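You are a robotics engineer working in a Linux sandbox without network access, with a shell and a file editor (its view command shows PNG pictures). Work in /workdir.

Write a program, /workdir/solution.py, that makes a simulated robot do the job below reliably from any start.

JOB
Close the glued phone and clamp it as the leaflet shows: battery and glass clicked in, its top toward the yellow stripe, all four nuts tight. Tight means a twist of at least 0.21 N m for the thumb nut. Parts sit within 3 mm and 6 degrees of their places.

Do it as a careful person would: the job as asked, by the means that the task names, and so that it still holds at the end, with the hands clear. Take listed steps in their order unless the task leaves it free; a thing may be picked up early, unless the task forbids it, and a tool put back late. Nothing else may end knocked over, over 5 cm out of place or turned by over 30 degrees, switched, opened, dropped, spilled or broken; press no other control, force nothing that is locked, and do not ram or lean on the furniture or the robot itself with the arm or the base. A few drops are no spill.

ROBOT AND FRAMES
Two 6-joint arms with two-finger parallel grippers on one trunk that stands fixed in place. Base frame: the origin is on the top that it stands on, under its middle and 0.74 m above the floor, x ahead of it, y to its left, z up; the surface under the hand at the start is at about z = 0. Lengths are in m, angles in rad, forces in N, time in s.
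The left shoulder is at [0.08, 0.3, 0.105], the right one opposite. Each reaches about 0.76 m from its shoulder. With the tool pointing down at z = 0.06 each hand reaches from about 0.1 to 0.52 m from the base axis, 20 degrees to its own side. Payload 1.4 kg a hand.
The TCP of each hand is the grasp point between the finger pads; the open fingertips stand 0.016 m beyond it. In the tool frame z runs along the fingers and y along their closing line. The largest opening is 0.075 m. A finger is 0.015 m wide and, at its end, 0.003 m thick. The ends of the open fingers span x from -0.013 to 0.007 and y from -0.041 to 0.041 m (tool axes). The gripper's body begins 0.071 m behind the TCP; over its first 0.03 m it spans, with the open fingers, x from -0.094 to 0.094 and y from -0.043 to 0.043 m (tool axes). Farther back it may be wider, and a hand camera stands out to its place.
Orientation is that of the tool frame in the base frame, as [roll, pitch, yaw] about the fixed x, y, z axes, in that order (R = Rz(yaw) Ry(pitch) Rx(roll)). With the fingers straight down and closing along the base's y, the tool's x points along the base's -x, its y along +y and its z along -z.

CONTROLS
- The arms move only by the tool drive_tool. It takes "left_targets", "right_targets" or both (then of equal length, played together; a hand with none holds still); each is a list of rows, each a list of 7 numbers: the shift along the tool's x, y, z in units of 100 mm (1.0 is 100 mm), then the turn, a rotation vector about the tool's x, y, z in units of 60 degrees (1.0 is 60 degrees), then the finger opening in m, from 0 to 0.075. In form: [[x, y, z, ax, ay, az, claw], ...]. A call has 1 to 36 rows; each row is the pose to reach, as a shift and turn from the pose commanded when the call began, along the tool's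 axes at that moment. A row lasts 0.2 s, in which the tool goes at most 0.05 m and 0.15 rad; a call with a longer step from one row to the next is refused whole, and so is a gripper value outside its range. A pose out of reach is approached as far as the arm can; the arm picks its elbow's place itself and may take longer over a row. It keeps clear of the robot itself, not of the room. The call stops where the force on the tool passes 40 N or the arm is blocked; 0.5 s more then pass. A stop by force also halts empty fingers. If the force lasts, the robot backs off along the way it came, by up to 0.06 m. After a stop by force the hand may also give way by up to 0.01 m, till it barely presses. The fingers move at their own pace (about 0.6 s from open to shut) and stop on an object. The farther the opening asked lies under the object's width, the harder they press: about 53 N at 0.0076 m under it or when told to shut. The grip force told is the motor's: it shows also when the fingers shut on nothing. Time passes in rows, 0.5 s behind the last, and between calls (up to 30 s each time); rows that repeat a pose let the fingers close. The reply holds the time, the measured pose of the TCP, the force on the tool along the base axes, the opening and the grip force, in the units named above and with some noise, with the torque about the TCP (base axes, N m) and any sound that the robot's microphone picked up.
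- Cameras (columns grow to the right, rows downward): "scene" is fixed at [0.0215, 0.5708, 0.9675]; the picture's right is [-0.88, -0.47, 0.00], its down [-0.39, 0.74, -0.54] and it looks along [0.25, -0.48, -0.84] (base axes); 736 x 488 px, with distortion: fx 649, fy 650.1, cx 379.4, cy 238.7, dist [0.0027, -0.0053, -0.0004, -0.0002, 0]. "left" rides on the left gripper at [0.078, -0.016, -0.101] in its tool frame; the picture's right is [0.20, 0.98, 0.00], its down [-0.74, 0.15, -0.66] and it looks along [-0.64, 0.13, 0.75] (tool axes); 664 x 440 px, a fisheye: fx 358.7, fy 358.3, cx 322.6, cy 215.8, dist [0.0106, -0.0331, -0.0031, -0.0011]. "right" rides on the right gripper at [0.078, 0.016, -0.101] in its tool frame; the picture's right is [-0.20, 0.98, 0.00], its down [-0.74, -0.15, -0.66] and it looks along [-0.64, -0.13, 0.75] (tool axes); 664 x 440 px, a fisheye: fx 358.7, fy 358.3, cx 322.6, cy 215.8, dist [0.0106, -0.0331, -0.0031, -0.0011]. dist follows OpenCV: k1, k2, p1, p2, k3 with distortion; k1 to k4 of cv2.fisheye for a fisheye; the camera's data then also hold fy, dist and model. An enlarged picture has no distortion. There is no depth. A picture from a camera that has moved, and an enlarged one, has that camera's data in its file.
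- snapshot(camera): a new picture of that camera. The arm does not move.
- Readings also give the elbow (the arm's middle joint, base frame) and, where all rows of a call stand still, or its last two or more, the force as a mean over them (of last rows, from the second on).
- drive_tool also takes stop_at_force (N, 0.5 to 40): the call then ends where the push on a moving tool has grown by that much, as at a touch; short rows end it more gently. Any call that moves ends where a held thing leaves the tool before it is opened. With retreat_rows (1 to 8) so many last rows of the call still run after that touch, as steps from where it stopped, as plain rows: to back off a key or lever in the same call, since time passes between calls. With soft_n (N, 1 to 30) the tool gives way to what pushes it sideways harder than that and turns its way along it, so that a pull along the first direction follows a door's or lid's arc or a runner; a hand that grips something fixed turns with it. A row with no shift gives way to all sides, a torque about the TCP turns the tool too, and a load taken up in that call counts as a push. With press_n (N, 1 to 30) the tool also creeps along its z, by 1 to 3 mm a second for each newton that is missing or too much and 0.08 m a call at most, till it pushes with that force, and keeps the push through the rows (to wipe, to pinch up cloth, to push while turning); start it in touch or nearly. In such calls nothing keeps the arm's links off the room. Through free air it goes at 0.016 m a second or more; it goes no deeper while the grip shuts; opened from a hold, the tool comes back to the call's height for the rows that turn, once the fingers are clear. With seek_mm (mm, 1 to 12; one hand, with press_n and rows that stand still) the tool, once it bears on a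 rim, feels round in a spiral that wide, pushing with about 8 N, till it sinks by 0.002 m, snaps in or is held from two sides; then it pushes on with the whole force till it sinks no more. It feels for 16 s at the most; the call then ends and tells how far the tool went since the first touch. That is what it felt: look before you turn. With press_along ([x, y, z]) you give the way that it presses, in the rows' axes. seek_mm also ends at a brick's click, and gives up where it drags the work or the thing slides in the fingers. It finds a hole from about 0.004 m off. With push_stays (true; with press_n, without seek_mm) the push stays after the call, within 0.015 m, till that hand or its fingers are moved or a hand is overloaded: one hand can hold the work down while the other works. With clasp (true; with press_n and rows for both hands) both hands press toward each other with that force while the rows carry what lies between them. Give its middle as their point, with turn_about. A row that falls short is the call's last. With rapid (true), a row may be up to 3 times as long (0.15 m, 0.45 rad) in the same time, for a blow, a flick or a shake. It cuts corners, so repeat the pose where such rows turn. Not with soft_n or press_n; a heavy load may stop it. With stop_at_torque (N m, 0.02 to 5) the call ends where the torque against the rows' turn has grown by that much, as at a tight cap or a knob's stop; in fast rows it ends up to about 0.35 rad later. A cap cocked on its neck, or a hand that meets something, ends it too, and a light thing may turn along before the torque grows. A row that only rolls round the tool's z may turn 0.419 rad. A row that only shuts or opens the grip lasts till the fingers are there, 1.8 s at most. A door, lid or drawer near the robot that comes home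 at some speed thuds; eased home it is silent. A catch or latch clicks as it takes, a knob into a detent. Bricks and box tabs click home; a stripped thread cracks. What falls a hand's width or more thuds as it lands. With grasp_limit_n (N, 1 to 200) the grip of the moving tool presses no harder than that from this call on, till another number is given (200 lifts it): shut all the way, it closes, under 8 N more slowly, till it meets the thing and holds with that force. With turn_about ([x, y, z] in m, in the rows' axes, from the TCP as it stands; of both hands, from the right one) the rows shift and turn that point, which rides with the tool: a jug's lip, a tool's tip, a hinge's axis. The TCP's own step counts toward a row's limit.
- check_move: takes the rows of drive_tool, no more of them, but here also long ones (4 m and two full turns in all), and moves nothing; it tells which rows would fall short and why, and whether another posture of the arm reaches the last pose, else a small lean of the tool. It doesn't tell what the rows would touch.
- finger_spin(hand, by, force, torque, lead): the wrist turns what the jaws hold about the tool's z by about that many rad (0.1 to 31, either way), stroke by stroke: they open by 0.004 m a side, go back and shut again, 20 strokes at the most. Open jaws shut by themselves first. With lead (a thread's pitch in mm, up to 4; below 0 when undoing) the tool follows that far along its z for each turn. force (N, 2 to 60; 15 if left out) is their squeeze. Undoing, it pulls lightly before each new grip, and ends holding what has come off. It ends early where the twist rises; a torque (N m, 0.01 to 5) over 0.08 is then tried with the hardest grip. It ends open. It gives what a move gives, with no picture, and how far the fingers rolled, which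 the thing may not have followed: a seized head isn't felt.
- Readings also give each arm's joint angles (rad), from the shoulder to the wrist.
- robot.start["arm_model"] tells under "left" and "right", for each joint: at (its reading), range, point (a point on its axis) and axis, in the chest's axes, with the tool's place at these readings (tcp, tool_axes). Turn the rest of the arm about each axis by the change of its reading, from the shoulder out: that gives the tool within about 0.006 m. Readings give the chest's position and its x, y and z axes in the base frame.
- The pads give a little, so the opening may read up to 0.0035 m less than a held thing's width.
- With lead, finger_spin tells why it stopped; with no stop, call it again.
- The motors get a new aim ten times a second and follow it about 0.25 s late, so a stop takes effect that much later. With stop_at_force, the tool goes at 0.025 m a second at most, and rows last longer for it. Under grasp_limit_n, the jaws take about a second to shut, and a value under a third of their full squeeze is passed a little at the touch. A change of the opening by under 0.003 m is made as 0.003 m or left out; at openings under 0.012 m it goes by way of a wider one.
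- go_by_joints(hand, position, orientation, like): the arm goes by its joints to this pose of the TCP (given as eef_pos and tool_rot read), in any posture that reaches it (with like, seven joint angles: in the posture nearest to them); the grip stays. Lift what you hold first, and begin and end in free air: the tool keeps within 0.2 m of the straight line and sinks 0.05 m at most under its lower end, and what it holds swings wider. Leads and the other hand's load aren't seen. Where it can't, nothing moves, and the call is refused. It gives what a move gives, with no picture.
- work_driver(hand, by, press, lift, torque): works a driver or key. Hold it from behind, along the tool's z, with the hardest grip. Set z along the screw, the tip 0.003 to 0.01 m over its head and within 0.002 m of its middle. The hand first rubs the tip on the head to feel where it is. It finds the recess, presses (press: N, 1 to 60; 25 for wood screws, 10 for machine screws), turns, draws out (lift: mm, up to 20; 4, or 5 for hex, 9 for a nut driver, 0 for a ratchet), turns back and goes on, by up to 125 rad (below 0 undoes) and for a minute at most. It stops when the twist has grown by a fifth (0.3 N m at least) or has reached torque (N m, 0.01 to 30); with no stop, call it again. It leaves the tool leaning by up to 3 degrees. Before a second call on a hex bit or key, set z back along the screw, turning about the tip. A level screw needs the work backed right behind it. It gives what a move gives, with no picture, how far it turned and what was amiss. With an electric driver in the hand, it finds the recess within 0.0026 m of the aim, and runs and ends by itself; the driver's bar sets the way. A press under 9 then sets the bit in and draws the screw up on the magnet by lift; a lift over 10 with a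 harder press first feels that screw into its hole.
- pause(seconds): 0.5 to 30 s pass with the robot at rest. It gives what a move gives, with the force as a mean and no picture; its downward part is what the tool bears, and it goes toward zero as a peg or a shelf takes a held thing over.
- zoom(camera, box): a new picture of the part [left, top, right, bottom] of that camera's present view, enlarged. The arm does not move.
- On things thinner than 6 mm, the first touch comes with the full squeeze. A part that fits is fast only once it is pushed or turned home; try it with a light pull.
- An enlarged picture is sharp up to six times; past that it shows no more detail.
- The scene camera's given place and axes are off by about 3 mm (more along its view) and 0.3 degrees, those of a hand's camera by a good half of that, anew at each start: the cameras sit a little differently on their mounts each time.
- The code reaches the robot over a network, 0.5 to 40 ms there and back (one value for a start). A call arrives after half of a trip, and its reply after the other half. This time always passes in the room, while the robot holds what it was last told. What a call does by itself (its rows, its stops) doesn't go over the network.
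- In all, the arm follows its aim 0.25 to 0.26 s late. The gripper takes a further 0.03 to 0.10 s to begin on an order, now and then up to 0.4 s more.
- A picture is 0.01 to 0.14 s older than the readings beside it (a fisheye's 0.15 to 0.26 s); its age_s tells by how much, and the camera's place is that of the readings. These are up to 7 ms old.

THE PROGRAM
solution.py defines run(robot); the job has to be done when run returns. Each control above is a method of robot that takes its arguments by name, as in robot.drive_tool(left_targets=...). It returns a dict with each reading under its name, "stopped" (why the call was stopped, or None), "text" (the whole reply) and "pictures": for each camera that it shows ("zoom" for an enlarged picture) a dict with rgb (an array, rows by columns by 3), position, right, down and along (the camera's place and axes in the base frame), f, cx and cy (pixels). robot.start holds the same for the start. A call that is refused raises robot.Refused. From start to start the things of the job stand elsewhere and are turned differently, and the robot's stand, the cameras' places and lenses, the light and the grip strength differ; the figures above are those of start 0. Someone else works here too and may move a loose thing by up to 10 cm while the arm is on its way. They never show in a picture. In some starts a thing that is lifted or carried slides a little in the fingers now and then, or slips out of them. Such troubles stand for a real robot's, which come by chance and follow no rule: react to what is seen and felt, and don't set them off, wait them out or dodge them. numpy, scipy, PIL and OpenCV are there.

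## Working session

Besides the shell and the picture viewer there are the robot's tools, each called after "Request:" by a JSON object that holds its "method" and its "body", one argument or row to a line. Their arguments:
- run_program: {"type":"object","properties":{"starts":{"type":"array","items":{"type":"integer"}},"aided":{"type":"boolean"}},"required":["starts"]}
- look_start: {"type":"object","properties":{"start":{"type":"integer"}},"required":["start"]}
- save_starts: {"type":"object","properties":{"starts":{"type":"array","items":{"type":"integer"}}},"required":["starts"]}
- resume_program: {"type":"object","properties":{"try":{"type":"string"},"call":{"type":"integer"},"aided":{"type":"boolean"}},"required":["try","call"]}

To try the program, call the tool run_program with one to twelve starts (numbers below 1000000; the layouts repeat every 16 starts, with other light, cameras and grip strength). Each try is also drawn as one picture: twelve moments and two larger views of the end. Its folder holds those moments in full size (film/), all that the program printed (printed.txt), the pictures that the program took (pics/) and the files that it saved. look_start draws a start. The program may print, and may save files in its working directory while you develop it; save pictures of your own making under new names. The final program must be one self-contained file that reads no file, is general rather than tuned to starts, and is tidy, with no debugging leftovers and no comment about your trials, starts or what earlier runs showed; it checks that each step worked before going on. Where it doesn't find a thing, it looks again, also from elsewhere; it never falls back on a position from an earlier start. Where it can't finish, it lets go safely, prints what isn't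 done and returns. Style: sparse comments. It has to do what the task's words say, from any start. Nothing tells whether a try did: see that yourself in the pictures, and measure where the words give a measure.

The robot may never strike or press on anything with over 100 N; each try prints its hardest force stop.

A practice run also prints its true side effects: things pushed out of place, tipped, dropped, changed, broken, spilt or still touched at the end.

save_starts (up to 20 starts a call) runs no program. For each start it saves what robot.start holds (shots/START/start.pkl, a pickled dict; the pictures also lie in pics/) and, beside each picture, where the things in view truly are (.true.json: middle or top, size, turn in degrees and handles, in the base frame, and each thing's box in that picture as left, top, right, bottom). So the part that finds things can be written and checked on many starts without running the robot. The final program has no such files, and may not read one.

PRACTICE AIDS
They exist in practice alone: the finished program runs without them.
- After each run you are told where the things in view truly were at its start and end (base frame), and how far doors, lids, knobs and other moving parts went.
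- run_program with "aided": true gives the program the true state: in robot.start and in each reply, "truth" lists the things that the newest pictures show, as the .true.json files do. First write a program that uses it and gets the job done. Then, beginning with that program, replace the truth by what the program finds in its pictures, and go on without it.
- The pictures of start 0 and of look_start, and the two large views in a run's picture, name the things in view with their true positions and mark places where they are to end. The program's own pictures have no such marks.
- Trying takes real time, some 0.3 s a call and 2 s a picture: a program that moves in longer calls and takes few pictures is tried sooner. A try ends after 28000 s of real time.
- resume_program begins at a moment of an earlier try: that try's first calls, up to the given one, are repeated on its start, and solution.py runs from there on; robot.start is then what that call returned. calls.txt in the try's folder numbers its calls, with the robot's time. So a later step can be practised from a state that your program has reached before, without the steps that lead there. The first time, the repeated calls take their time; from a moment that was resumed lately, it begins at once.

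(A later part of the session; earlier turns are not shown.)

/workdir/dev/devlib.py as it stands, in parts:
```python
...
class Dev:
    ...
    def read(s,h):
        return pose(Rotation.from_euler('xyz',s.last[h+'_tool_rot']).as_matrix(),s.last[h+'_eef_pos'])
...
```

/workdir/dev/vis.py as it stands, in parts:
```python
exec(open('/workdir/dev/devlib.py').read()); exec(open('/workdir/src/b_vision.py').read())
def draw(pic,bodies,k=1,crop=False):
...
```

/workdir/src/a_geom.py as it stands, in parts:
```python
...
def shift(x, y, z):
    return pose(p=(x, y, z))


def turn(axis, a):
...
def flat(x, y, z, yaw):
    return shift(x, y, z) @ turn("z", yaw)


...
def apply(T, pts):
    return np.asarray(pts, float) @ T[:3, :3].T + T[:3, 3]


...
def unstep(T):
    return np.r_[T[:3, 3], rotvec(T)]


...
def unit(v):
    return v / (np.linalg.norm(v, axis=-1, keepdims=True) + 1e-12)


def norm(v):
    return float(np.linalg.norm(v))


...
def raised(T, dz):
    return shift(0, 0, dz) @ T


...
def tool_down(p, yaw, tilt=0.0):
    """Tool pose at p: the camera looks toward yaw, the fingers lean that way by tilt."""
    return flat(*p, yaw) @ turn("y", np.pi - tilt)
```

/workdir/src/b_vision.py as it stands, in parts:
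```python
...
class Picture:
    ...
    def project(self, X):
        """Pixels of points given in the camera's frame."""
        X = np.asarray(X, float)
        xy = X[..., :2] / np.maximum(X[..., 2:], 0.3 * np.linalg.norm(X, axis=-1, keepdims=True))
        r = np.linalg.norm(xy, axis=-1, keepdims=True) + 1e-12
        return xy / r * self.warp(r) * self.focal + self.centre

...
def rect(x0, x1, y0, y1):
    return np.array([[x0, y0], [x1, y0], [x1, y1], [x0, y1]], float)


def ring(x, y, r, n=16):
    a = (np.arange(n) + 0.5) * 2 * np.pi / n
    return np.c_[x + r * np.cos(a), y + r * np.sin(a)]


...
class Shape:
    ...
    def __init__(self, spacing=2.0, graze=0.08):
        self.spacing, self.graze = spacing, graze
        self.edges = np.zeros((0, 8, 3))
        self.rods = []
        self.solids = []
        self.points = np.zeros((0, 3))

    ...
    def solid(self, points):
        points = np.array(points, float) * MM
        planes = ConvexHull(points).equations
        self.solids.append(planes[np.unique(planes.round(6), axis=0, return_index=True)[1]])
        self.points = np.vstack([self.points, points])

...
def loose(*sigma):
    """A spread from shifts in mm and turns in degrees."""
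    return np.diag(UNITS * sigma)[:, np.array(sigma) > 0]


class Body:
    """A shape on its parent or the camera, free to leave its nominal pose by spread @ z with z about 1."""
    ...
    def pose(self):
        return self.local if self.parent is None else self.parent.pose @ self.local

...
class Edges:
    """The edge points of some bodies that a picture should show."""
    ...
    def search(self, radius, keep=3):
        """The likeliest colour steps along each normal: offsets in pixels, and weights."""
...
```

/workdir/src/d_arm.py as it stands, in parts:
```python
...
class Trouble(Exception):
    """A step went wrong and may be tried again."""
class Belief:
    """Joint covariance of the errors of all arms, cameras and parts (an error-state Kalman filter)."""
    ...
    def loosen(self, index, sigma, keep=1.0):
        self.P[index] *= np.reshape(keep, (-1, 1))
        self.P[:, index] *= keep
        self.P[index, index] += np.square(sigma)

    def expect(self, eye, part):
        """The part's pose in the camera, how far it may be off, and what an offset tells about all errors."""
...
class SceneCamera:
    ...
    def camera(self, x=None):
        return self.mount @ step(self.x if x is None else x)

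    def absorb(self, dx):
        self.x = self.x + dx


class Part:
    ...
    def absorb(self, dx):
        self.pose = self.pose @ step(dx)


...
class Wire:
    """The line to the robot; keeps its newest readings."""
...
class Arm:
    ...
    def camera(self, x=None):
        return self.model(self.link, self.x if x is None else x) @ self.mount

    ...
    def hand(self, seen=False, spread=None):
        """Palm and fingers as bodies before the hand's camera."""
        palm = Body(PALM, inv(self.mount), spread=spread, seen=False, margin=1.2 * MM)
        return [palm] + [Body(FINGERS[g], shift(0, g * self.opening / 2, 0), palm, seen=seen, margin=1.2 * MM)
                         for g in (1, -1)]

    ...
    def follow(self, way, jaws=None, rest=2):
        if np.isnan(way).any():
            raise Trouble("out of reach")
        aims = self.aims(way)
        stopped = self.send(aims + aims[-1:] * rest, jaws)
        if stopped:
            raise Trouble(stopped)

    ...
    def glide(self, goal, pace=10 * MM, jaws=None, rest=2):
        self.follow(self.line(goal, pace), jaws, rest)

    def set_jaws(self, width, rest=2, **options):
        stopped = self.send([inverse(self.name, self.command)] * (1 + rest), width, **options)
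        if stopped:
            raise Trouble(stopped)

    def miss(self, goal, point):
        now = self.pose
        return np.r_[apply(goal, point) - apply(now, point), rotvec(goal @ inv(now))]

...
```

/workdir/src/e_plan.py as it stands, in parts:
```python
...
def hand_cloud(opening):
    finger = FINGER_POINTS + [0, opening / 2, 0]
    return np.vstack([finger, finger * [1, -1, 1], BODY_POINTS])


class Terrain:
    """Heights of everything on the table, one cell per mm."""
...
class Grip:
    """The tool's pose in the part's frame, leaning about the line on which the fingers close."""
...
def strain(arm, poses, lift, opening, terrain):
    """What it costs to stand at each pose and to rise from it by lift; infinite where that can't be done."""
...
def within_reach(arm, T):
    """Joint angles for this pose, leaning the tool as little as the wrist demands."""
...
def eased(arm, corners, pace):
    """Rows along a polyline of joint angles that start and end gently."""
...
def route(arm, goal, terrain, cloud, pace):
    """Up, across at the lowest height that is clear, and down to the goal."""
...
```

```bash
cd /workdir && cat > src/g_bench.py <<'EOF'


# ---------------------------------------------------------------- the bench: seeing and moving

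LEAFLET_WIDTH = 0.42
ON_TABLE = np.array([6, 6, 0.3, 0.15, 0.15, 6])
ANYHOW = np.array([6, 6, 4, 6, 6, 6])


def box_solid(x0, x1, y0, y1, z):
    return np.c_[rect(x0, x1, y0, y1), np.full(4, z)]


class Slot:
    """A place in the clamp (base frame), and the height at which the part starts to engage."""

    def __init__(self, kind, x, y, z, yaw, entry, tolerance):
        self.kind, self.pose, self.entry = kind, flat(x * MM, y * MM, z * MM, yaw * DEG), (entry - z) * MM
        self.tolerance, self.part, self.seat = tolerance, None, None


class Bench:
    def __init__(self, robot):
        self.wire, self.belief = Wire(robot), Belief()
        self.first = {name: Picture(data) for name, data in robot.start["pictures"].items()}
        self.scene = SceneCamera(self.belief, self.first["scene"])
        self.arms = [Arm(self.wire, self.belief, name, self.first[name]) for name in ("left", "right")]
        self.parts, self.fixtures, self.slots, self.base = [], [], [], None

    def add(self, kind, T, sigma):
        self.parts.append(Part(self.belief, kind, T, sigma))
        return self.parts[-1]

    def lying(self):
        return [p for p in self.parts if p.slot is None and all(arm.held is not p for arm in self.arms)]

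    def terrain(self, without=(), mover=None):
        placed = [(p.kind, p.pose) for p in self.lying() if p not in without]
        placed += [(s.kind, self.base.pose @ s.seat) for s in self.slots if s.part and s.part not in without]
        solids = [apply(T, hull) for kind, T in placed for hull in kind.shape.hulls]
        solids += [np.c_[ring(x, y, r), np.full(16, z)]
                   for x, y, r, z in [(0, 0, 0.055, 0.3)] + [(*ROOT[a.name][:2], 0.05, 0.15) for a in self.arms]]
        solids += [np.c_[apply(arm.pose, hand_cloud(arm.opening))[:, :2], np.full(len(hand_cloud(0)), 0.3)]
                   for arm in self.arms if mover not in (None, arm)]
        return Terrain(solids + self.fixtures)

    # ------------------------------------------------------------ seeing

    def staged(self, eye, part, T, spread, doubt, extra):
        """The bodies that a picture of this part shows or is hidden by."""
        main = Body(part.kind.shape, T, spread=spread)
        bodies = {part: main}
        if part is self.base:
            for slot in self.slots:
                if slot.part:
                    room = doubt if slot.part in extra else 0.3
                    bodies[slot.part] = Body(slot.kind.shape, slot.seat, main, loose(*[room] * 3, *[1.5 * room] * 3),
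                                             seen=slot.part in extra or slot.kind is not BATTERY)
        for other in self.lying():
            if other is not part and norm((other.pose - part.pose)[:2, 3]) < other.kind.radius + part.kind.radius + 0.03:
                bodies[other] = Body(other.kind.shape, T @ inv(part.pose) @ other.pose, seen=False, margin=2 * MM)
        if eye is not self.scene:
            bodies["palm"], bodies["finger"], bodies["thumb"] = eye.hand()
            if eye.held:
                bodies["grip"] = Body(None, shift(0, 0, TIP), bodies["palm"], loose(*(doubt * np.array([1, 0.3, 1, 0.8, 1.5, 0.8]))))
                bodies[eye.held] = Body(eye.held.kind.shape, shift(0, 0, -TIP) @ eye.grip, bodies["grip"], margin=0.8 * MM)
        return bodies

    def observe(self, eye, pictures, part, doubt=1.0, extra=(), tries=4, need=0.62):
        """Fits a part where it is expected and, if that succeeds, updates all beliefs. Returns the bodies or None."""
        T, spread, gain = self.belief.expect(eye, part)
        sizes = np.linalg.norm(spread, axis=1)
        off = max((sizes[:3].max() + sizes[3:].max() * part.kind.radius) / MM, doubt if extra or eye is not self.scene and eye.held else 0)
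        reach = [r for r in (16, 8, 4) if r < 4 * off] + [2, 1.2]
        rng, best = np.random.default_rng(0), None
        for attempt in range(tries):
            bodies = self.staged(eye, part, T, spread, doubt, extra)
            for key in [part, "grip", *extra]:
                if attempt and key in bodies:
                    bodies[key].z = rng.normal(size=len(bodies[key].z)) * 0.8
            fit(pictures, list(bodies.values()), reach)
            wanted = [b for key, b in bodies.items() if key is part or key in extra or b.parent is bodies.get("grip", b)]
            score = sum(b.support for b in wanted) / len(wanted) - 0.003 * norm(bodies[part].z) ** 2
            if best is None or score > best[0]:
                best = (score, bodies)
            if min(b.support for b in wanted) > 0.82:
                break
        bodies = best[1]
        main = bodies[part]
        if main.support < need or main.matched < 14 or norm(main.z) > 7:
            return None
        z = main.z
        for _ in range(3):
            dx = gain @ z
            for thing in [self.scene, *self.arms, *self.parts]:
                thing.absorb(dx[thing.index])
            z = np.linalg.solve(spread, unstep(inv(inv(eye.camera()) @ part.pose) @ main.pose))
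            z = z * 0.0
            break
        self.belief.P -= gain @ (np.eye(6) - main.cov) @ gain.T
        if "grip" in bodies and bodies[eye.held].support > 0.5:
            eye.grip = eye.mount @ bodies[eye.held].pose
        return bodies

    def zoom(self, eye, points, margin=12):
        """A picture of just the part of the view that holds these points."""
        frame = self.first[eye.name]
        uv = frame.project(apply(inv(eye.camera()), points))
        low, high = np.maximum(uv.min(0) - margin, 0), np.minimum(uv.max(0) + margin, frame.size)
        shape = frame.size / frame.size[1] if eye is self.scene else np.ones(2)
        size = max(((high - low) / shape).max(), 82 if eye is self.scene else 130) * shape
        if size[1] > 400:
            return self.wire.picture(eye.name)
        corner = np.clip((low + high - size) / 2, 0, frame.size - size)
        return self.wire.picture(eye.name, np.r_[corner, corner + size])

    def look(self, eye, part, **options):
        self.belief.loosen(part.index, UNITS * [0.3, 0.3, 0, 0, 0, 0.3])
        picture = self.zoom(eye, apply(part.pose, part.kind.shape.points), 30)
        return self.observe(eye, [picture], part, **options)

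    def look_at_clamp(self, arm, focus=None, **options):
        self.belief.loosen(self.base.index, UNITS * [0.1, 0.1, 0, 0, 0, 0.04])
        pictures = [self.wire.picture(arm.name)]
        if focus is not None:
            close = self.zoom(arm, focus, 20)
            pictures += [] if close.fisheye else [close]
        return self.observe(arm, pictures, self.base, **options)

    def find_fingers(self, arm, pictures):
        """Corrects the camera's place on the hand from pictures of the open fingers."""
        mount = Body(None, np.eye(4), spread=loose(1.5, 1.5, 2.2, 0.12, 0.12, 0.12))
        palm, *fingers = arm.hand(seen=True)
        palm.parent, palm.shape = mount, None
        fit(pictures, [mount, palm, *fingers], (6, 3, 1.5, 1))
        arm.mount = inv(palm.pose)
        return min(f.support for f in fingers)

    # ------------------------------------------------------------ moving

    def travel(self, arm, goal, jaws=None):
        cloud = hand_cloud(max(arm.opening, jaws or 0))
        if arm.held:
            cloud = np.vstack([cloud, apply(arm.grip, arm.held.kind.shape.edges[::2, 0])])
        way = route(arm, goal, self.terrain(mover=arm), cloud, 0.028 if arm.held else 0.042)
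        widths = None if jaws is None else [arm.jaws if k < len(way) // 2 else jaws for k in range(len(way) + 2)]
        arm.follow(way, widths)

    def rest_pose(self, arm):
        az = 0.0 if arm.name == "left" else -35 * DEG
        return tool_down(ROOT[arm.name] * [1, 1, 0] + [0.18 * np.cos(az), 0.18 * np.sin(az), 0.15], az)

    def park(self, arm):
        if norm((self.rest_pose(arm) - arm.pose)[:3, 3]) > 0.03:
            self.travel(arm, self.rest_pose(arm))

    def use(self, arm):
        for other in self.arms:
            if other is not arm:
                self.park(other)
EOF
cat > src/h_job.py <<'EOF'


# ---------------------------------------------------------------- the job

ROOM = 14 * MM
LOOSE_ROOM = 5 * MM


class Job(Bench):
    def __init__(self, robot):
        super().__init__(robot)
        self.slots = [Slot(CRADLE, -50.7, 0, 15, 180, 22.5, 0.7), Slot(CRADLE, 50.7, 0, 15, 0, 22.5, 0.7),
                      Slot(PHONE, 0, 0, 22.5, 0, 37.5, 0.7), Slot(BATTERY, 1.7, 0, 24, 0, 27, 0.4),
                      Slot(GLASS, 0, 0, 27.3, 0, 35.5, 0.6), Slot(PAD, 0, 0, 31.5, 0, 37.5, 0.7)]
        self.slots += [Slot(SLEEVE, x, y, 15, 0, STUD_TOP, 0.55) for x, y in STUDS]
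        self.slots += [Slot(BAR, x, 0, 43, 0, STUD_TOP, 0.55) for x in (-42, 42)]
        self.slots += [Slot(NUT, x, y, 53, 0, STUD_TOP, 0.45) for x, y in STUDS]

    # ------------------------------------------------------------ calibration

    def calibrate(self, arm):
        """Views the base with the wrist rolled three ways."""
        self.use(arm)
        out = (self.base.pose[:3, 3] - ROOT[arm.name]) * [1, 1, 0]
        az = np.arctan2(out[1], out[0])
        for roll, height in ((0, 0.14), (55, 0.13), (-55, 0.12), (0, 0.11)):
            p = ROOT[arm.name] * [1, 1, 0] + unit(out) * min(norm(out) - 0.03, 0.46) + height * UP
            look = self.base.pose[:3, 3] - p
            self.travel(arm, tool_down(p, az + roll * DEG * (1 if norm(look[:2]) < 0.06 else 0.6)))
            self.look_at_clamp(arm, tries=14)

    # ------------------------------------------------------------ planning

    def options(self, kind, T, lift, room, terrain, arms, grips):
        """For each arm and grip: the lowest strain over the part's like turns, and that turn."""
        found = {}
        for arm in arms:
            if norm((T[:3, 3] - ROOT[arm.name])[:2]) < 0.7:
                for grip in grips:
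                    cost = strain(arm, T @ kind.alike @ grip.pose, lift, min(grip.width + room, WIDE_OPEN), terrain)
                    if np.isfinite(cost.min()):
                        found[arm, grip] = (cost.min(), kind.alike[cost.argmin()])
        return found

    def plan(self, part, slots):
        """The easiest way to bring a part to one of these slots: cost, arm, grip, turn, slot, turn."""
        terrain = self.terrain(without=[part])
        grips = [Grip(g, t) for g in part.kind.grips for t in TILTS]
        takes = self.options(part.kind, part.pose, 20 * MM, ROOM, terrain, self.arms, grips)
        plans = []
        for slot in slots:
            goal = self.base.pose @ slot.pose
            gives = self.options(part.kind, self.release_pose(slot), slot.entry + 6 * MM - self.drop(slot), LOOSE_ROOM, terrain, self.arms, grips)
            plans += [(takes[key][0] + cost + key[1].cost, *key, takes[key][1], slot, way)
                      for key, (cost, way) in gives.items() if key in takes]
        return min(plans, key=lambda p: p[0], default=None)

    def drop(self, slot):
        return {SLEEVE: 8, GLASS: 2.5, BATTERY: 1.5, NUT: 6}.get(slot.kind, 0) * MM

    def release_pose(self, slot):
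        return raised(self.base.pose @ slot.pose, self.drop(slot))

    # ------------------------------------------------------------ taking

    def take(self, arm, part, grip, way):
        def goal(lift=0.0):
            return raised(part.pose @ way @ grip.pose, lift)

        self.use(arm)
        jaws = min(grip.width + ROOM, WIDE_OPEN)
        tip = apply(grip.pose, [0, 0, TIP])[2]
        above = part.kind.height - tip + 8 * MM
        self.travel(arm, goal(above + 14 * MM), WIDE_OPEN)
        planned = part.pose
        if not self.look(arm, part, tries=10):
            raise Trouble("the part isn't where it was")
        arm.glide(goal(above), jaws=jaws)
        if not self.look(arm, part):
            raise Trouble("the part isn't where it was")
        arm.settle(goal(above), [1.5, 1.5, 3, 1.5, 1.5, 1.5])
        arm.glide(goal(1.5 * MM), 6 * MM)
        self.look(arm, part, need=0.5)
        arm.settle(goal(), [1.0, 1.0, 0.6, 0.8, 0.8, 1.0])
        held = inv(arm.pose) @ part.pose
        arm.set_jaws(0.0, rest=3)
        if abs(arm.opening - grip.width + 1.5 * MM) > 3.5 * MM:
            raise Trouble("missed the grip")
        centre = apply(held, apply(way @ grip.pose, [0, 0, TIP]))
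        arm.held, arm.grip = part, shift(0, -centre[1], 0) @ held @ way
        arm.glide(raised(arm.pose, 18 * MM), 5 * MM)

    # ------------------------------------------------------------ placing

    def give(self, arm, slot, way):
        part = arm.held

        def goal(lift):
            return raised(self.base.pose @ slot.pose @ way, lift) @ inv(arm.grip)

        def check(lift, **options):
            focus = np.vstack([apply(raised(self.base.pose @ slot.pose, z), slot.kind.shape.points) for z in (lift, lift - 12 * MM)])
            seen = self.look_at_clamp(arm, focus, **options)
            if not seen or seen[part].support < 0.5:
                raise Trouble("can't see the part over its place")

        self.travel(arm, goal(max(slot.entry + 14 * MM, STUD_TOP * MM + 6 * MM - slot.pose[2, 3])))
        check(slot.entry + 14 * MM, doubt=2.0, tries=8)
        hover = slot.entry + 3 * MM
        arm.glide(goal(hover), 6 * MM)
        yaw = 30 if slot.kind in (SLEEVE, NUT) else slot.tolerance / slot.kind.radius * MM / DEG
        for _ in range(4):
            check(hover, doubt=0.7)
            if arm.settle(goal(hover), [slot.tolerance, slot.tolerance, 1.6, 1, 1, yaw], arm.grip[:3, 3]) == 0:
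                break
        arm.glide(goal(self.drop(slot) - 1 * MM), 3 * MM)
        check(self.drop(slot), doubt=1.0)
        print("  lowered", np.round(unstep(inv(self.base.pose @ slot.pose @ way) @ arm.pose @ arm.grip) / UNITS, 1), arm.force)
        slot.seat = slot.pose @ way
        jaws = min(arm.opening + 1.5 * MM + LOOSE_ROOM, WIDE_OPEN)
        arm.set_jaws(jaws)
        arm.held, slot.part, part.slot = None, part, slot
        arm.glide(raised(arm.pose, 12 * MM), 4 * MM)
        arm.follow(eased(arm, [arm.link, within_reach(arm, raised(arm.pose, 25 * MM))], 0.015), WIDE_OPEN)
        seen = self.look_at_clamp(arm, apply(self.base.pose @ slot.pose, slot.kind.shape.points), doubt=2.0, extra=[part], tries=8)
        if seen:
            print("  seated", np.round(unstep(inv(slot.seat) @ seen[part].local) / UNITS, 1), round(seen[part].support, 2))
            slot.seat = seen[part].local

    def fill(self, kind):
        slots = [s for s in self.slots if s.kind is kind and not s.part]
        plans = [(self.plan(p, slots), p) for p in self.lying() if p.kind is kind]
        (cost, arm, grip, way_in, slot, way_out), part = min((p for p in plans if p[0]), key=lambda p: p[0][0])
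        print(kind.name, arm.name, round(cost, 1), "tilt", round(grip.tilt / DEG))
        self.take(arm, part, grip, way_in)
        self.give(arm, slot, way_out)
        return arm, slot
EOF
python3 - <<'EOF'
s=open('/workdir/src/b_vision.py').read()
s=s.replace("        self.solids = []\n","        self.solids, self.hulls = [], []\n").replace("        self.points = np.vstack([self.points, points])","        self.hulls.append(points)\n        self.points = np.vstack([self.points, points])")
open('/workdir/src/b_vision.py','w').write(s)
EOF
cat > dev/load.py <<'EOF'
import glob as _g
for _f in sorted(_g.glob('/workdir/src/*.py')): exec(compile(open(_f).read(),_f,'exec'))
exec(compile(open('/workdir/dev/hooks.py').read(),'hooks','exec'))
EOF
cat > dev/hooks.py <<'EOF'
import pickle,time,os,sys,traceback
np.set_printoptions(precision=2,suppress=True,linewidth=200)
NAMES={'clamp base':BASE,'end cradle':CRADLE,'glued phone':PHONE,'front glass':GLASS,'slim battery pack':BATTERY,'pressure pad':PAD,'clamp bar':BAR,'stop sleeve':SLEEVE,'thumb nut':NUT}
def truepose(t): return flat(*t['centre'][:2],t['foot_top_z'][0],t['yaw']*DEG)
def draw(pic,bodies,k=1,crop=False):
    e=Edges(pic,bodies); im=cv2.resize(pic.rgb,None,fx=k,fy=k,interpolation=cv2.INTER_CUBIC)
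    if len(e.X)==0: return im
    o,s=e.search(3*e.pixel); hit=((abs(o)<1.32*e.pixel)&(s>0.15)).any(1)
    for (u,v),h in zip(e.uv,hit): cv2.circle(im,(int(((u+.5)*k-.5)*16),int(((v+.5)*k-.5)*16)),14,(0,255,255) if h else (255,0,0),-1,cv2.LINE_AA,4)
    if crop:
        lo=np.maximum(e.uv.min(0)-15,0)*k; hi=(e.uv.max(0)+15)*k; im=im[int(lo[1]):int(hi[1]),int(lo[0]):int(hi[0])]
    return im
def tile(ims,name,cols=3,w=600,h=450):
    out=np.zeros((h*((len(ims)+cols-1)//cols),w*cols,3),'u1')
    for i,m in enumerate(ims):
        k=min(w/m.shape[1],h/m.shape[0]); m=cv2.resize(m,(int(m.shape[1]*k),int(m.shape[0]*k)),interpolation=cv2.INTER_AREA if k<1 else cv2.INTER_CUBIC)
        out[i//cols*h:i//cols*h+m.shape[0],i%cols*w:i%cols*w+m.shape[1]]=m
    cv2.imwrite(name,out[...,::-1])
class DEV: calls=0; truth=[]; lastfit=None; t0=time.time(); log=None; keys=set(); job=None
def log(*a):
    if DEV.log is None: DEV.log=open('log.txt','w',buffering=1)
    DEV.log.write(f'[{DEV.calls}] '+' '.join(str(x) for x in a)+'\n')
def install():
    global fit,print
    print=log
    _call=Wire.call
    def call(self,control,**k):
        DEV.calls+=1; r=_call(self,control,**k)
        if r.get('truth'): DEV.truth=r['truth']
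        new=[x for x in r if x not in DEV.keys]
        if DEV.keys and new: log('NEWKEYS',{x:r[x] for x in new if x not in('pictures','truth')})
        DEV.keys|=set(r)
        if r.get('stopped'): log('STOP',r['stopped'])
        for line in r['text'].splitlines():
            if not line.startswith(('t:','left_','right_','chest','taken','left joints','right joints')): log('TEXT',line)
        return r
    Wire.call=call
    _fit=fit
    def fit(pictures,bodies,reach):
        _fit(pictures,bodies,reach); DEV.lastfit=bodies; DEV.nfit=getattr(DEV,'nfit',0)+1
    _obs=Bench.observe
    def observe(self,eye,pictures,part,**k):
        t=time.process_time(); n0=getattr(DEV,'nfit',0); r=_obs(self,eye,pictures,part,**k); B=list(r.values()) if r else DEV.lastfit; m=B[0]
        held=getattr(eye,'held',None)
        log(' obs',eye.name,part.kind.name,'OK' if r else 'FAIL',f'sup {m.support:.2f} n {m.matched:.0f} z {norm(m.z):.1f}',m.delta/UNITS,
            *([f'held {r[held].support:.2f}',r['grip'].delta/UNITS] if r and held else []),f'fits {DEV.nfit-n0} {time.process_time()-t:.1f}s')
        os.makedirs('dbg',exist_ok=True); ims=[draw(p,B) for p in pictures]; H=max(i.shape[0] for i in ims)
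        cv2.imwrite(f'dbg/{DEV.calls:04d}_{part.kind.name}.jpg',np.hstack([np.pad(i,((0,H-i.shape[0]),(0,0),(0,0))) for i in ims])[...,::-1],[1,88])
        return r
    Bench.observe=observe
    _settle=Arm.settle
    def settle(self,goal,tolerance,point=(0,0,TIP),**k):
        a=self.miss(goal,point)/UNITS; r=_settle(self,goal,tolerance,point,**k); log(' settle',r,a,'->',self.miss(goal,point)/UNITS); return r
    Arm.settle=settle
def truth_survey(job):
    for arm in job.arms:
        job.park(arm)
    for arm in job.arms:
        pics=[job.first[arm.name],job.wire.picture(arm.name)]; m=arm.mount
        log('fingers',job.find_fingers(arm,pics),unstep(inv(m)@arm.mount)/UNITS)
    T=list(job.wire.robot.start['truth'])
    job.wire.picture('scene')
    for t in DEV.truth:
        if not any(o['name']==t['name'] and norm(np.array(o['centre'])-t['centre'])<0.004 for o in T): T.append(t)
    for t in T:
        if t['name'] in NAMES:
            k=NAMES[t['name']]; p=job.add(k,truepose(t),ANYHOW if k is PAD else ON_TABLE*[.3,.3,1,1,1,.3])
            if k is BASE: job.base=p
    if not any(p.kind is GLASS for p in job.parts):
        job.add(GLASS,[p for p in job.parts if p.kind is PHONE][0].pose@shift(0,0.096,0),ON_TABLE)
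    log([p.kind.name for p in job.parts])
def tr(name):
    return [(t['centre'],t['yaw'],t['tilt'],t['foot_top_z']) for t in DEV.truth if NAMES.get(t['name']) is name]
EOF
cat > solution.py <<'EOF'
exec(open('/workdir/dev/load.py').read())
def run(robot):
    install(); job=Job(robot)
    try:
        truth_survey(job)
        for arm in job.arms: job.calibrate(arm); log('x',arm.x[6:12]/DEG,arm.x[24:]/UNITS)
        for kind in (CRADLE,CRADLE,PHONE,BATTERY):
            job.fill(kind); log(tr(BASE),tr(kind))
    except Exception: log(traceback.format_exc())
EOF
cat > dev/fake.py <<'EOF'
# offline check of the planner on all layouts, with true places
exec(open('/workdir/dev/load.py').read())
import json,glob
def things(s):
    out=[]
    for f in sorted(glob.glob(f'/workdir/shots/{s}/pics/*.true.json')):
        for t in json.load(open(f))['things']:
            if not any(o['name']==t['name'] and norm(np.array(o['centre'])-t['centre'])<0.004 for o in out): out.append(t)
    return out
class R: pass
def fakejob(s):
    r=R(); r.start=pickle.load(open(f'/workdir/shots/{s}/start.pkl','rb')); job=Job(r)
    for t in things(s):
        if t['name'] in NAMES:
            k=NAMES[t['name']]; T=truepose(t); p=job.add(k,T,ON_TABLE)
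            if k is BASE: job.base=p
    if not any(p.kind is GLASS for p in job.parts):
        job.add(GLASS,[p for p in job.parts if p.kind is PHONE][0].pose@shift(0,0.096,0),ON_TABLE)
    return job
EOF
cat > dev/t14.py <<'EOF'
exec(open('/workdir/dev/fake.py').read())
for s in range(16):
    job=fakejob(s); out=[]; t=time.time()
    for slot0 in job.slots:
        kind=slot0.kind; slots=[x for x in job.slots if x.kind is kind and not x.part]
        parts=[p for p in job.lying() if p.kind is kind]
        plans=[(job.plan(p,slots),p) for p in parts]; plans=[p for p in plans if p[0]]
        if plans:
            (cost,arm,grip,wi,slot,wo),part=min(plans,key=lambda p:p[0][0]); out.append(f'{kind.name[:3]}:{arm.name[0]}{grip.tilt/DEG:.0f}/{cost:.1f}')
        else:
            out.append(kind.name.upper()); slot=slots[0]; part=parts[0] if parts else job.add(kind,np.eye(4),ON_TABLE)
        slot.part,part.slot,slot.seat=part,slot,slot.pose
    print(s,' '.join(out),f'{time.time()-t:.0f}s')
EOF
python3 dev/t14.py
```

```text
0 cra:r0/0.0 cra:l15/0.7 pho:l0/0.0 bat:r5/0.1 gla:l0/1.0 pad:r10/0.3 sle:l0/0.0 sle:l0/0.0 sle:l-5/0.2 sle:r-10/0.6 bar:r5/0.8 bar:l20/2.3 nut:l0/0.0 nut:l0/0.0 nut:l10/0.3 nut:r-5/0.5 2s
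1 cra:r0/0.0 CRADLE PHONE bat:r0/0.0 GLASS pad:r10/0.5 sle:r0/0.0 sle:r0/0.0 sle:r0/0.0 sle:l20/1.8 bar:r0/0.6 bar:l30/3.8 nut:r0/0.0 nut:r0/0.0 nut:r0/0.0 nut:r0/0.0 2s
2 cra:r0/0.0 cra:r10/0.3 pho:r30/3.0 bat:r0/0.0 GLASS pad:r5/0.1 sle:r0/0.0 sle:r0/0.1 sle:l25/1.9 SLEEVE bar:r5/0.7 BAR nut:r0/0.0 nut:r0/0.0 nut:r0/0.1 nut:r25/1.9 1s
3 cra:l0/0.0 cra:l15/0.8 pho:l5/0.1 bat:r10/0.3 gla:l5/1.1 pad:r10/0.3 sle:l0/0.0 sle:r0/0.0 sle:l-5/0.2 sle:r-10/0.6 bar:l5/0.8 bar:l15/1.5 nut:r0/0.0 nut:l0/0.0 nut:l-5/0.1 nut:r-5/0.5 2s
4 cra:r0/0.0 cra:r0/0.6 pho:r15/0.7 bat:r0/0.0 GLASS pad:r0/0.0 sle:r0/0.0 sle:r0/0.0 sle:r0/0.0 SLEEVE bar:r0/0.6 bar:l25/2.9 nut:r0/0.0 nut:r0/0.0 nut:r0/0.0 nut:r10/0.3 1s
5 cra:r0/0.0 cra:r0/0.0 pho:r0/0.0 bat:r0/0.0 gla:r5/1.1 pad:r5/0.1 sle:r0/0.0 sle:r0/0.0 sle:r-10/0.6 SLEEVE bar:r0/0.6 bar:r20/2.3 nut:r0/0.0 nut:r0/0.0 nut:r-10/0.7 nut:r30/2.8 1s
6 cra:l10/0.3 cra:r15/1.9 pho:l0/0.0 bat:r10/0.3 gla:l0/1.0 pad:r10/0.4 sle:l0/0.0 sle:l0/0.0 sle:r0/0.0 sle:r15/0.7 bar:l0/0.6 bar:r-10/2.1 nut:l0/0.0 nut:l0/0.0 nut:r0/0.0 nut:r20/1.2 2s
7 cra:r0/0.0 cra:r-20/5.1 pho:l20/1.3 bat:r5/0.1 gla:l-5/1.8 pad:r10/0.3 sle:r0/0.0 sle:l-5/0.2 SLEEVE SLEEVE bar:r5/0.7 bar:l20/2.2 nut:r0/0.0 nut:l0/0.3 nut:l-10/0.5 nut:r-10/2.6 1s
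8 cra:l0/0.0 cra:r-20/4.8 pho:l0/0.0 bat:r0/0.0 gla:l0/1.0 pad:r20/1.7 sle:l0/0.0 sle:r0/0.0 sle:r0/0.0 sle:r0/0.0 bar:r0/0.6 bar:l5/0.7 nut:l0/0.0 nut:r0/0.0 nut:r0/0.0 nut:r0/0.0 2s
9 cra:r0/0.0 cra:r-5/0.2 pho:r0/1.4 bat:r0/0.0 GLASS pad:r0/0.0 sle:r0/0.0 sle:r0/0.0 sle:r0/0.0 sle:r25/1.9 bar:r5/0.7 BAR nut:r0/0.0 nut:r0/0.0 nut:r0/0.0 nut:r0/0.0 2s
10 cra:l0/0.0 CRADLE pho:l0/0.0 bat:r5/0.1 gla:l0/1.0 pad:r5/0.1 sle:l0/0.0 sle:l0/0.0 sle:r-5/0.3 sle:r35/5.8 bar:l0/0.6 bar:r5/0.7 nut:l0/0.0 nut:l0/0.0 nut:l0/0.0 nut:r-5/0.2 2s
11 cra:r0/0.0 cra:r0/0.0 pho:r10/0.3 bat:r0/0.0 gla:l30/2.8 pad:r10/0.5 sle:r0/0.0 sle:r0/0.0 sle:r0/0.0 SLEEVE bar:r0/2.6 bar:r30/3.3 nut:r0/0.0 nut:r0/0.0 nut:l25/1.9 NUT 1s
12 cra:r0/0.0 cra:r5/0.3 pho:l15/0.9 bat:r0/0.0 gla:l15/0.9 pad:r0/0.0 sle:r0/0.0 sle:r0/0.0 sle:r0/0.0 sle:r0/0.0 bar:r0/0.6 bar:r5/0.7 nut:r0/0.0 nut:r0/0.0 nut:r0/0.0 nut:l0/0.1 2s
13 cra:l0/0.0 CRADLE pho:l0/0.0 bat:r0/0.0 gla:l0/1.0 pad:r5/0.1 sle:r0/0.0 sle:l0/0.0 sle:r-5/0.1 sle:l-10/0.6 bar:l0/0.6 bar:r10/1.2 nut:l0/0.0 nut:l0/0.0 nut:r0/0.0 nut:r0/0.0 2s
14 cra:l0/0.0 CRADLE pho:l0/0.0 bat:r20/1.2 gla:l0/1.0 pad:r20/1.2 sle:l0/0.0 sle:l0/0.0 sle:l0/0.0 sle:l-5/0.3 bar:l0/0.6 bar:r15/2.0 nut:l0/0.0 nut:l0/0.0 nut:l0/0.0 nut:r20/1.2 2s
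15 cra:l0/0.0 CRADLE pho:l15/1.5 bat:r0/0.0 gla:l10/3.2 pad:r0/0.0 sle:r0/0.0 sle:r0/0.0 sle:r-10/0.6 sle:l25/1.9 bar:r5/0.7 BAR nut:r0/0.0 nut:r0/0.0 nut:l10/0.4 NUT 2s
```

```bash
cd /workdir; ls -la . src dev; wc -l src/*.py; cat solution.py
```

```text
.:
total 36
drwxr-xr-x  8 agent agent 4096 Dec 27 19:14 .
drwxr-xr-x 22 root  root  4096 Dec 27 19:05 ..
drwxr-xr-x  2 agent agent 4096 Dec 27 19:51 dev
drwxr-xr-x  2 agent agent 4096 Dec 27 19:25 pics
drwxr-xr-x 24 agent agent 4096 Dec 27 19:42 runs
drwxr-xr-x 18 agent agent 4096 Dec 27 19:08 shots
-rw-r--r--  1 agent agent  366 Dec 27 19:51 solution.py
drwxr-xr-x  2 agent agent 4096 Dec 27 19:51 src
drwxr-xr-x  3 agent agent 4096 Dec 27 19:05 start0

dev:
total 460
drwxr-xr-x 2 agent agent   4096 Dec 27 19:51 .
drwxr-xr-x 8 agent agent   4096 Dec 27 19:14 ..
-rw-r--r-- 1 agent agent 204016 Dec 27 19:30 cal.pkl
-rw-r--r-- 1 agent agent   2806 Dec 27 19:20 devlib.py
-rw-r--r-- 1 agent agent    852 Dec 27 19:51 fake.py
-rw-r--r-- 1 agent agent   4333 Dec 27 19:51 hooks.py
-rw-r--r-- 1 agent agent    868 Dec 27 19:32 layouts.py
-rw-r--r-- 1 agent agent    174 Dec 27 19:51 load.py
-rw-r--r-- 1 agent agent   1070 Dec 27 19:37 plot.py
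-rw-r--r-- 1 agent agent   4916 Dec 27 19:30 pshapes.py
-rw-r--r-- 1 agent agent    330 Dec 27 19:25 sheet.py
-rw-r--r-- 1 agent agent    726 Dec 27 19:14 t1.py
-rw-r--r-- 1 agent agent   1467 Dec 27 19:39 t10.py
-rw-r--r-- 1 agent agent   1024 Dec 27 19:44 t11.py
-rw-r--r-- 1 agent agent   3309 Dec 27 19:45 t12.py
-rw-r--r-- 1 agent agent    779 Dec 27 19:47 t13.py
-rw-r--r-- 1 agent agent    775 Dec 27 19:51 t14.py
-rw-r--r-- 1 agent agent    803 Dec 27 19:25 t2.py
-rw-r--r-- 1 agent agent   1231 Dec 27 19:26 t3.py
-rw-r--r-- 1 agent agent    550 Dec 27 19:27 t4.py
-rw-r--r-- 1 agent agent   2598 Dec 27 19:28 t5.py
-rw-r--r-- 1 agent agent    602 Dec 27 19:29 t6.py
-rw-r--r-- 1 agent agent   1513 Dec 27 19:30 t7.py
-rw-r--r-- 1 agent agent   1951 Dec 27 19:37 t8.py
-rw-r--r-- 1 agent agent   1037 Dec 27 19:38 t9.py
-rw-r--r-- 1 agent agent   1668 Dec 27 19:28 vis.py
-rw-r--r-- 1 agent agent 152355 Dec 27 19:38 walk.pkl

src:
total 76
drwxr-xr-x 2 agent agent  4096 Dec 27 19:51 .
drwxr-xr-x 8 agent agent  4096 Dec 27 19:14 ..
-rw-r--r-- 1 agent agent  4238 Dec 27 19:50 a_geom.py
-rw-r--r-- 1 agent agent 14645 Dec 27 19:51 b_vision.py
-rw-r--r-- 1 agent agent  6742 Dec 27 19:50 c_parts.py
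-rw-r--r-- 1 agent agent 10430 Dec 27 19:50 d_arm.py
-rw-r--r-- 1 agent agent  6491 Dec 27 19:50 e_plan.py
-rw-r--r-- 1 agent agent  8155 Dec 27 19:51 g_bench.py
-rw-r--r-- 1 agent agent  6869 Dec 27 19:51 h_job.py
  151 src/a_geom.py
  316 src/b_vision.py
  170 src/c_parts.py
  249 src/d_arm.py
  131 src/e_plan.py
  160 src/g_bench.py
  137 src/h_job.py
 1314 total
exec(open('/workdir/dev/load.py').read())
def run(robot):
    install(); job=Job(robot)
    try:
        truth_survey(job)
        for arm in job.arms: job.calibrate(arm); log('x',arm.x[6:12]/DEG,arm.x[24:]/UNITS)
        for kind in (CRADLE,CRADLE,PHONE,BATTERY):
            job.fill(kind); log(tr(BASE),tr(kind))
    except Exception: log(traceback.format_exc())
```

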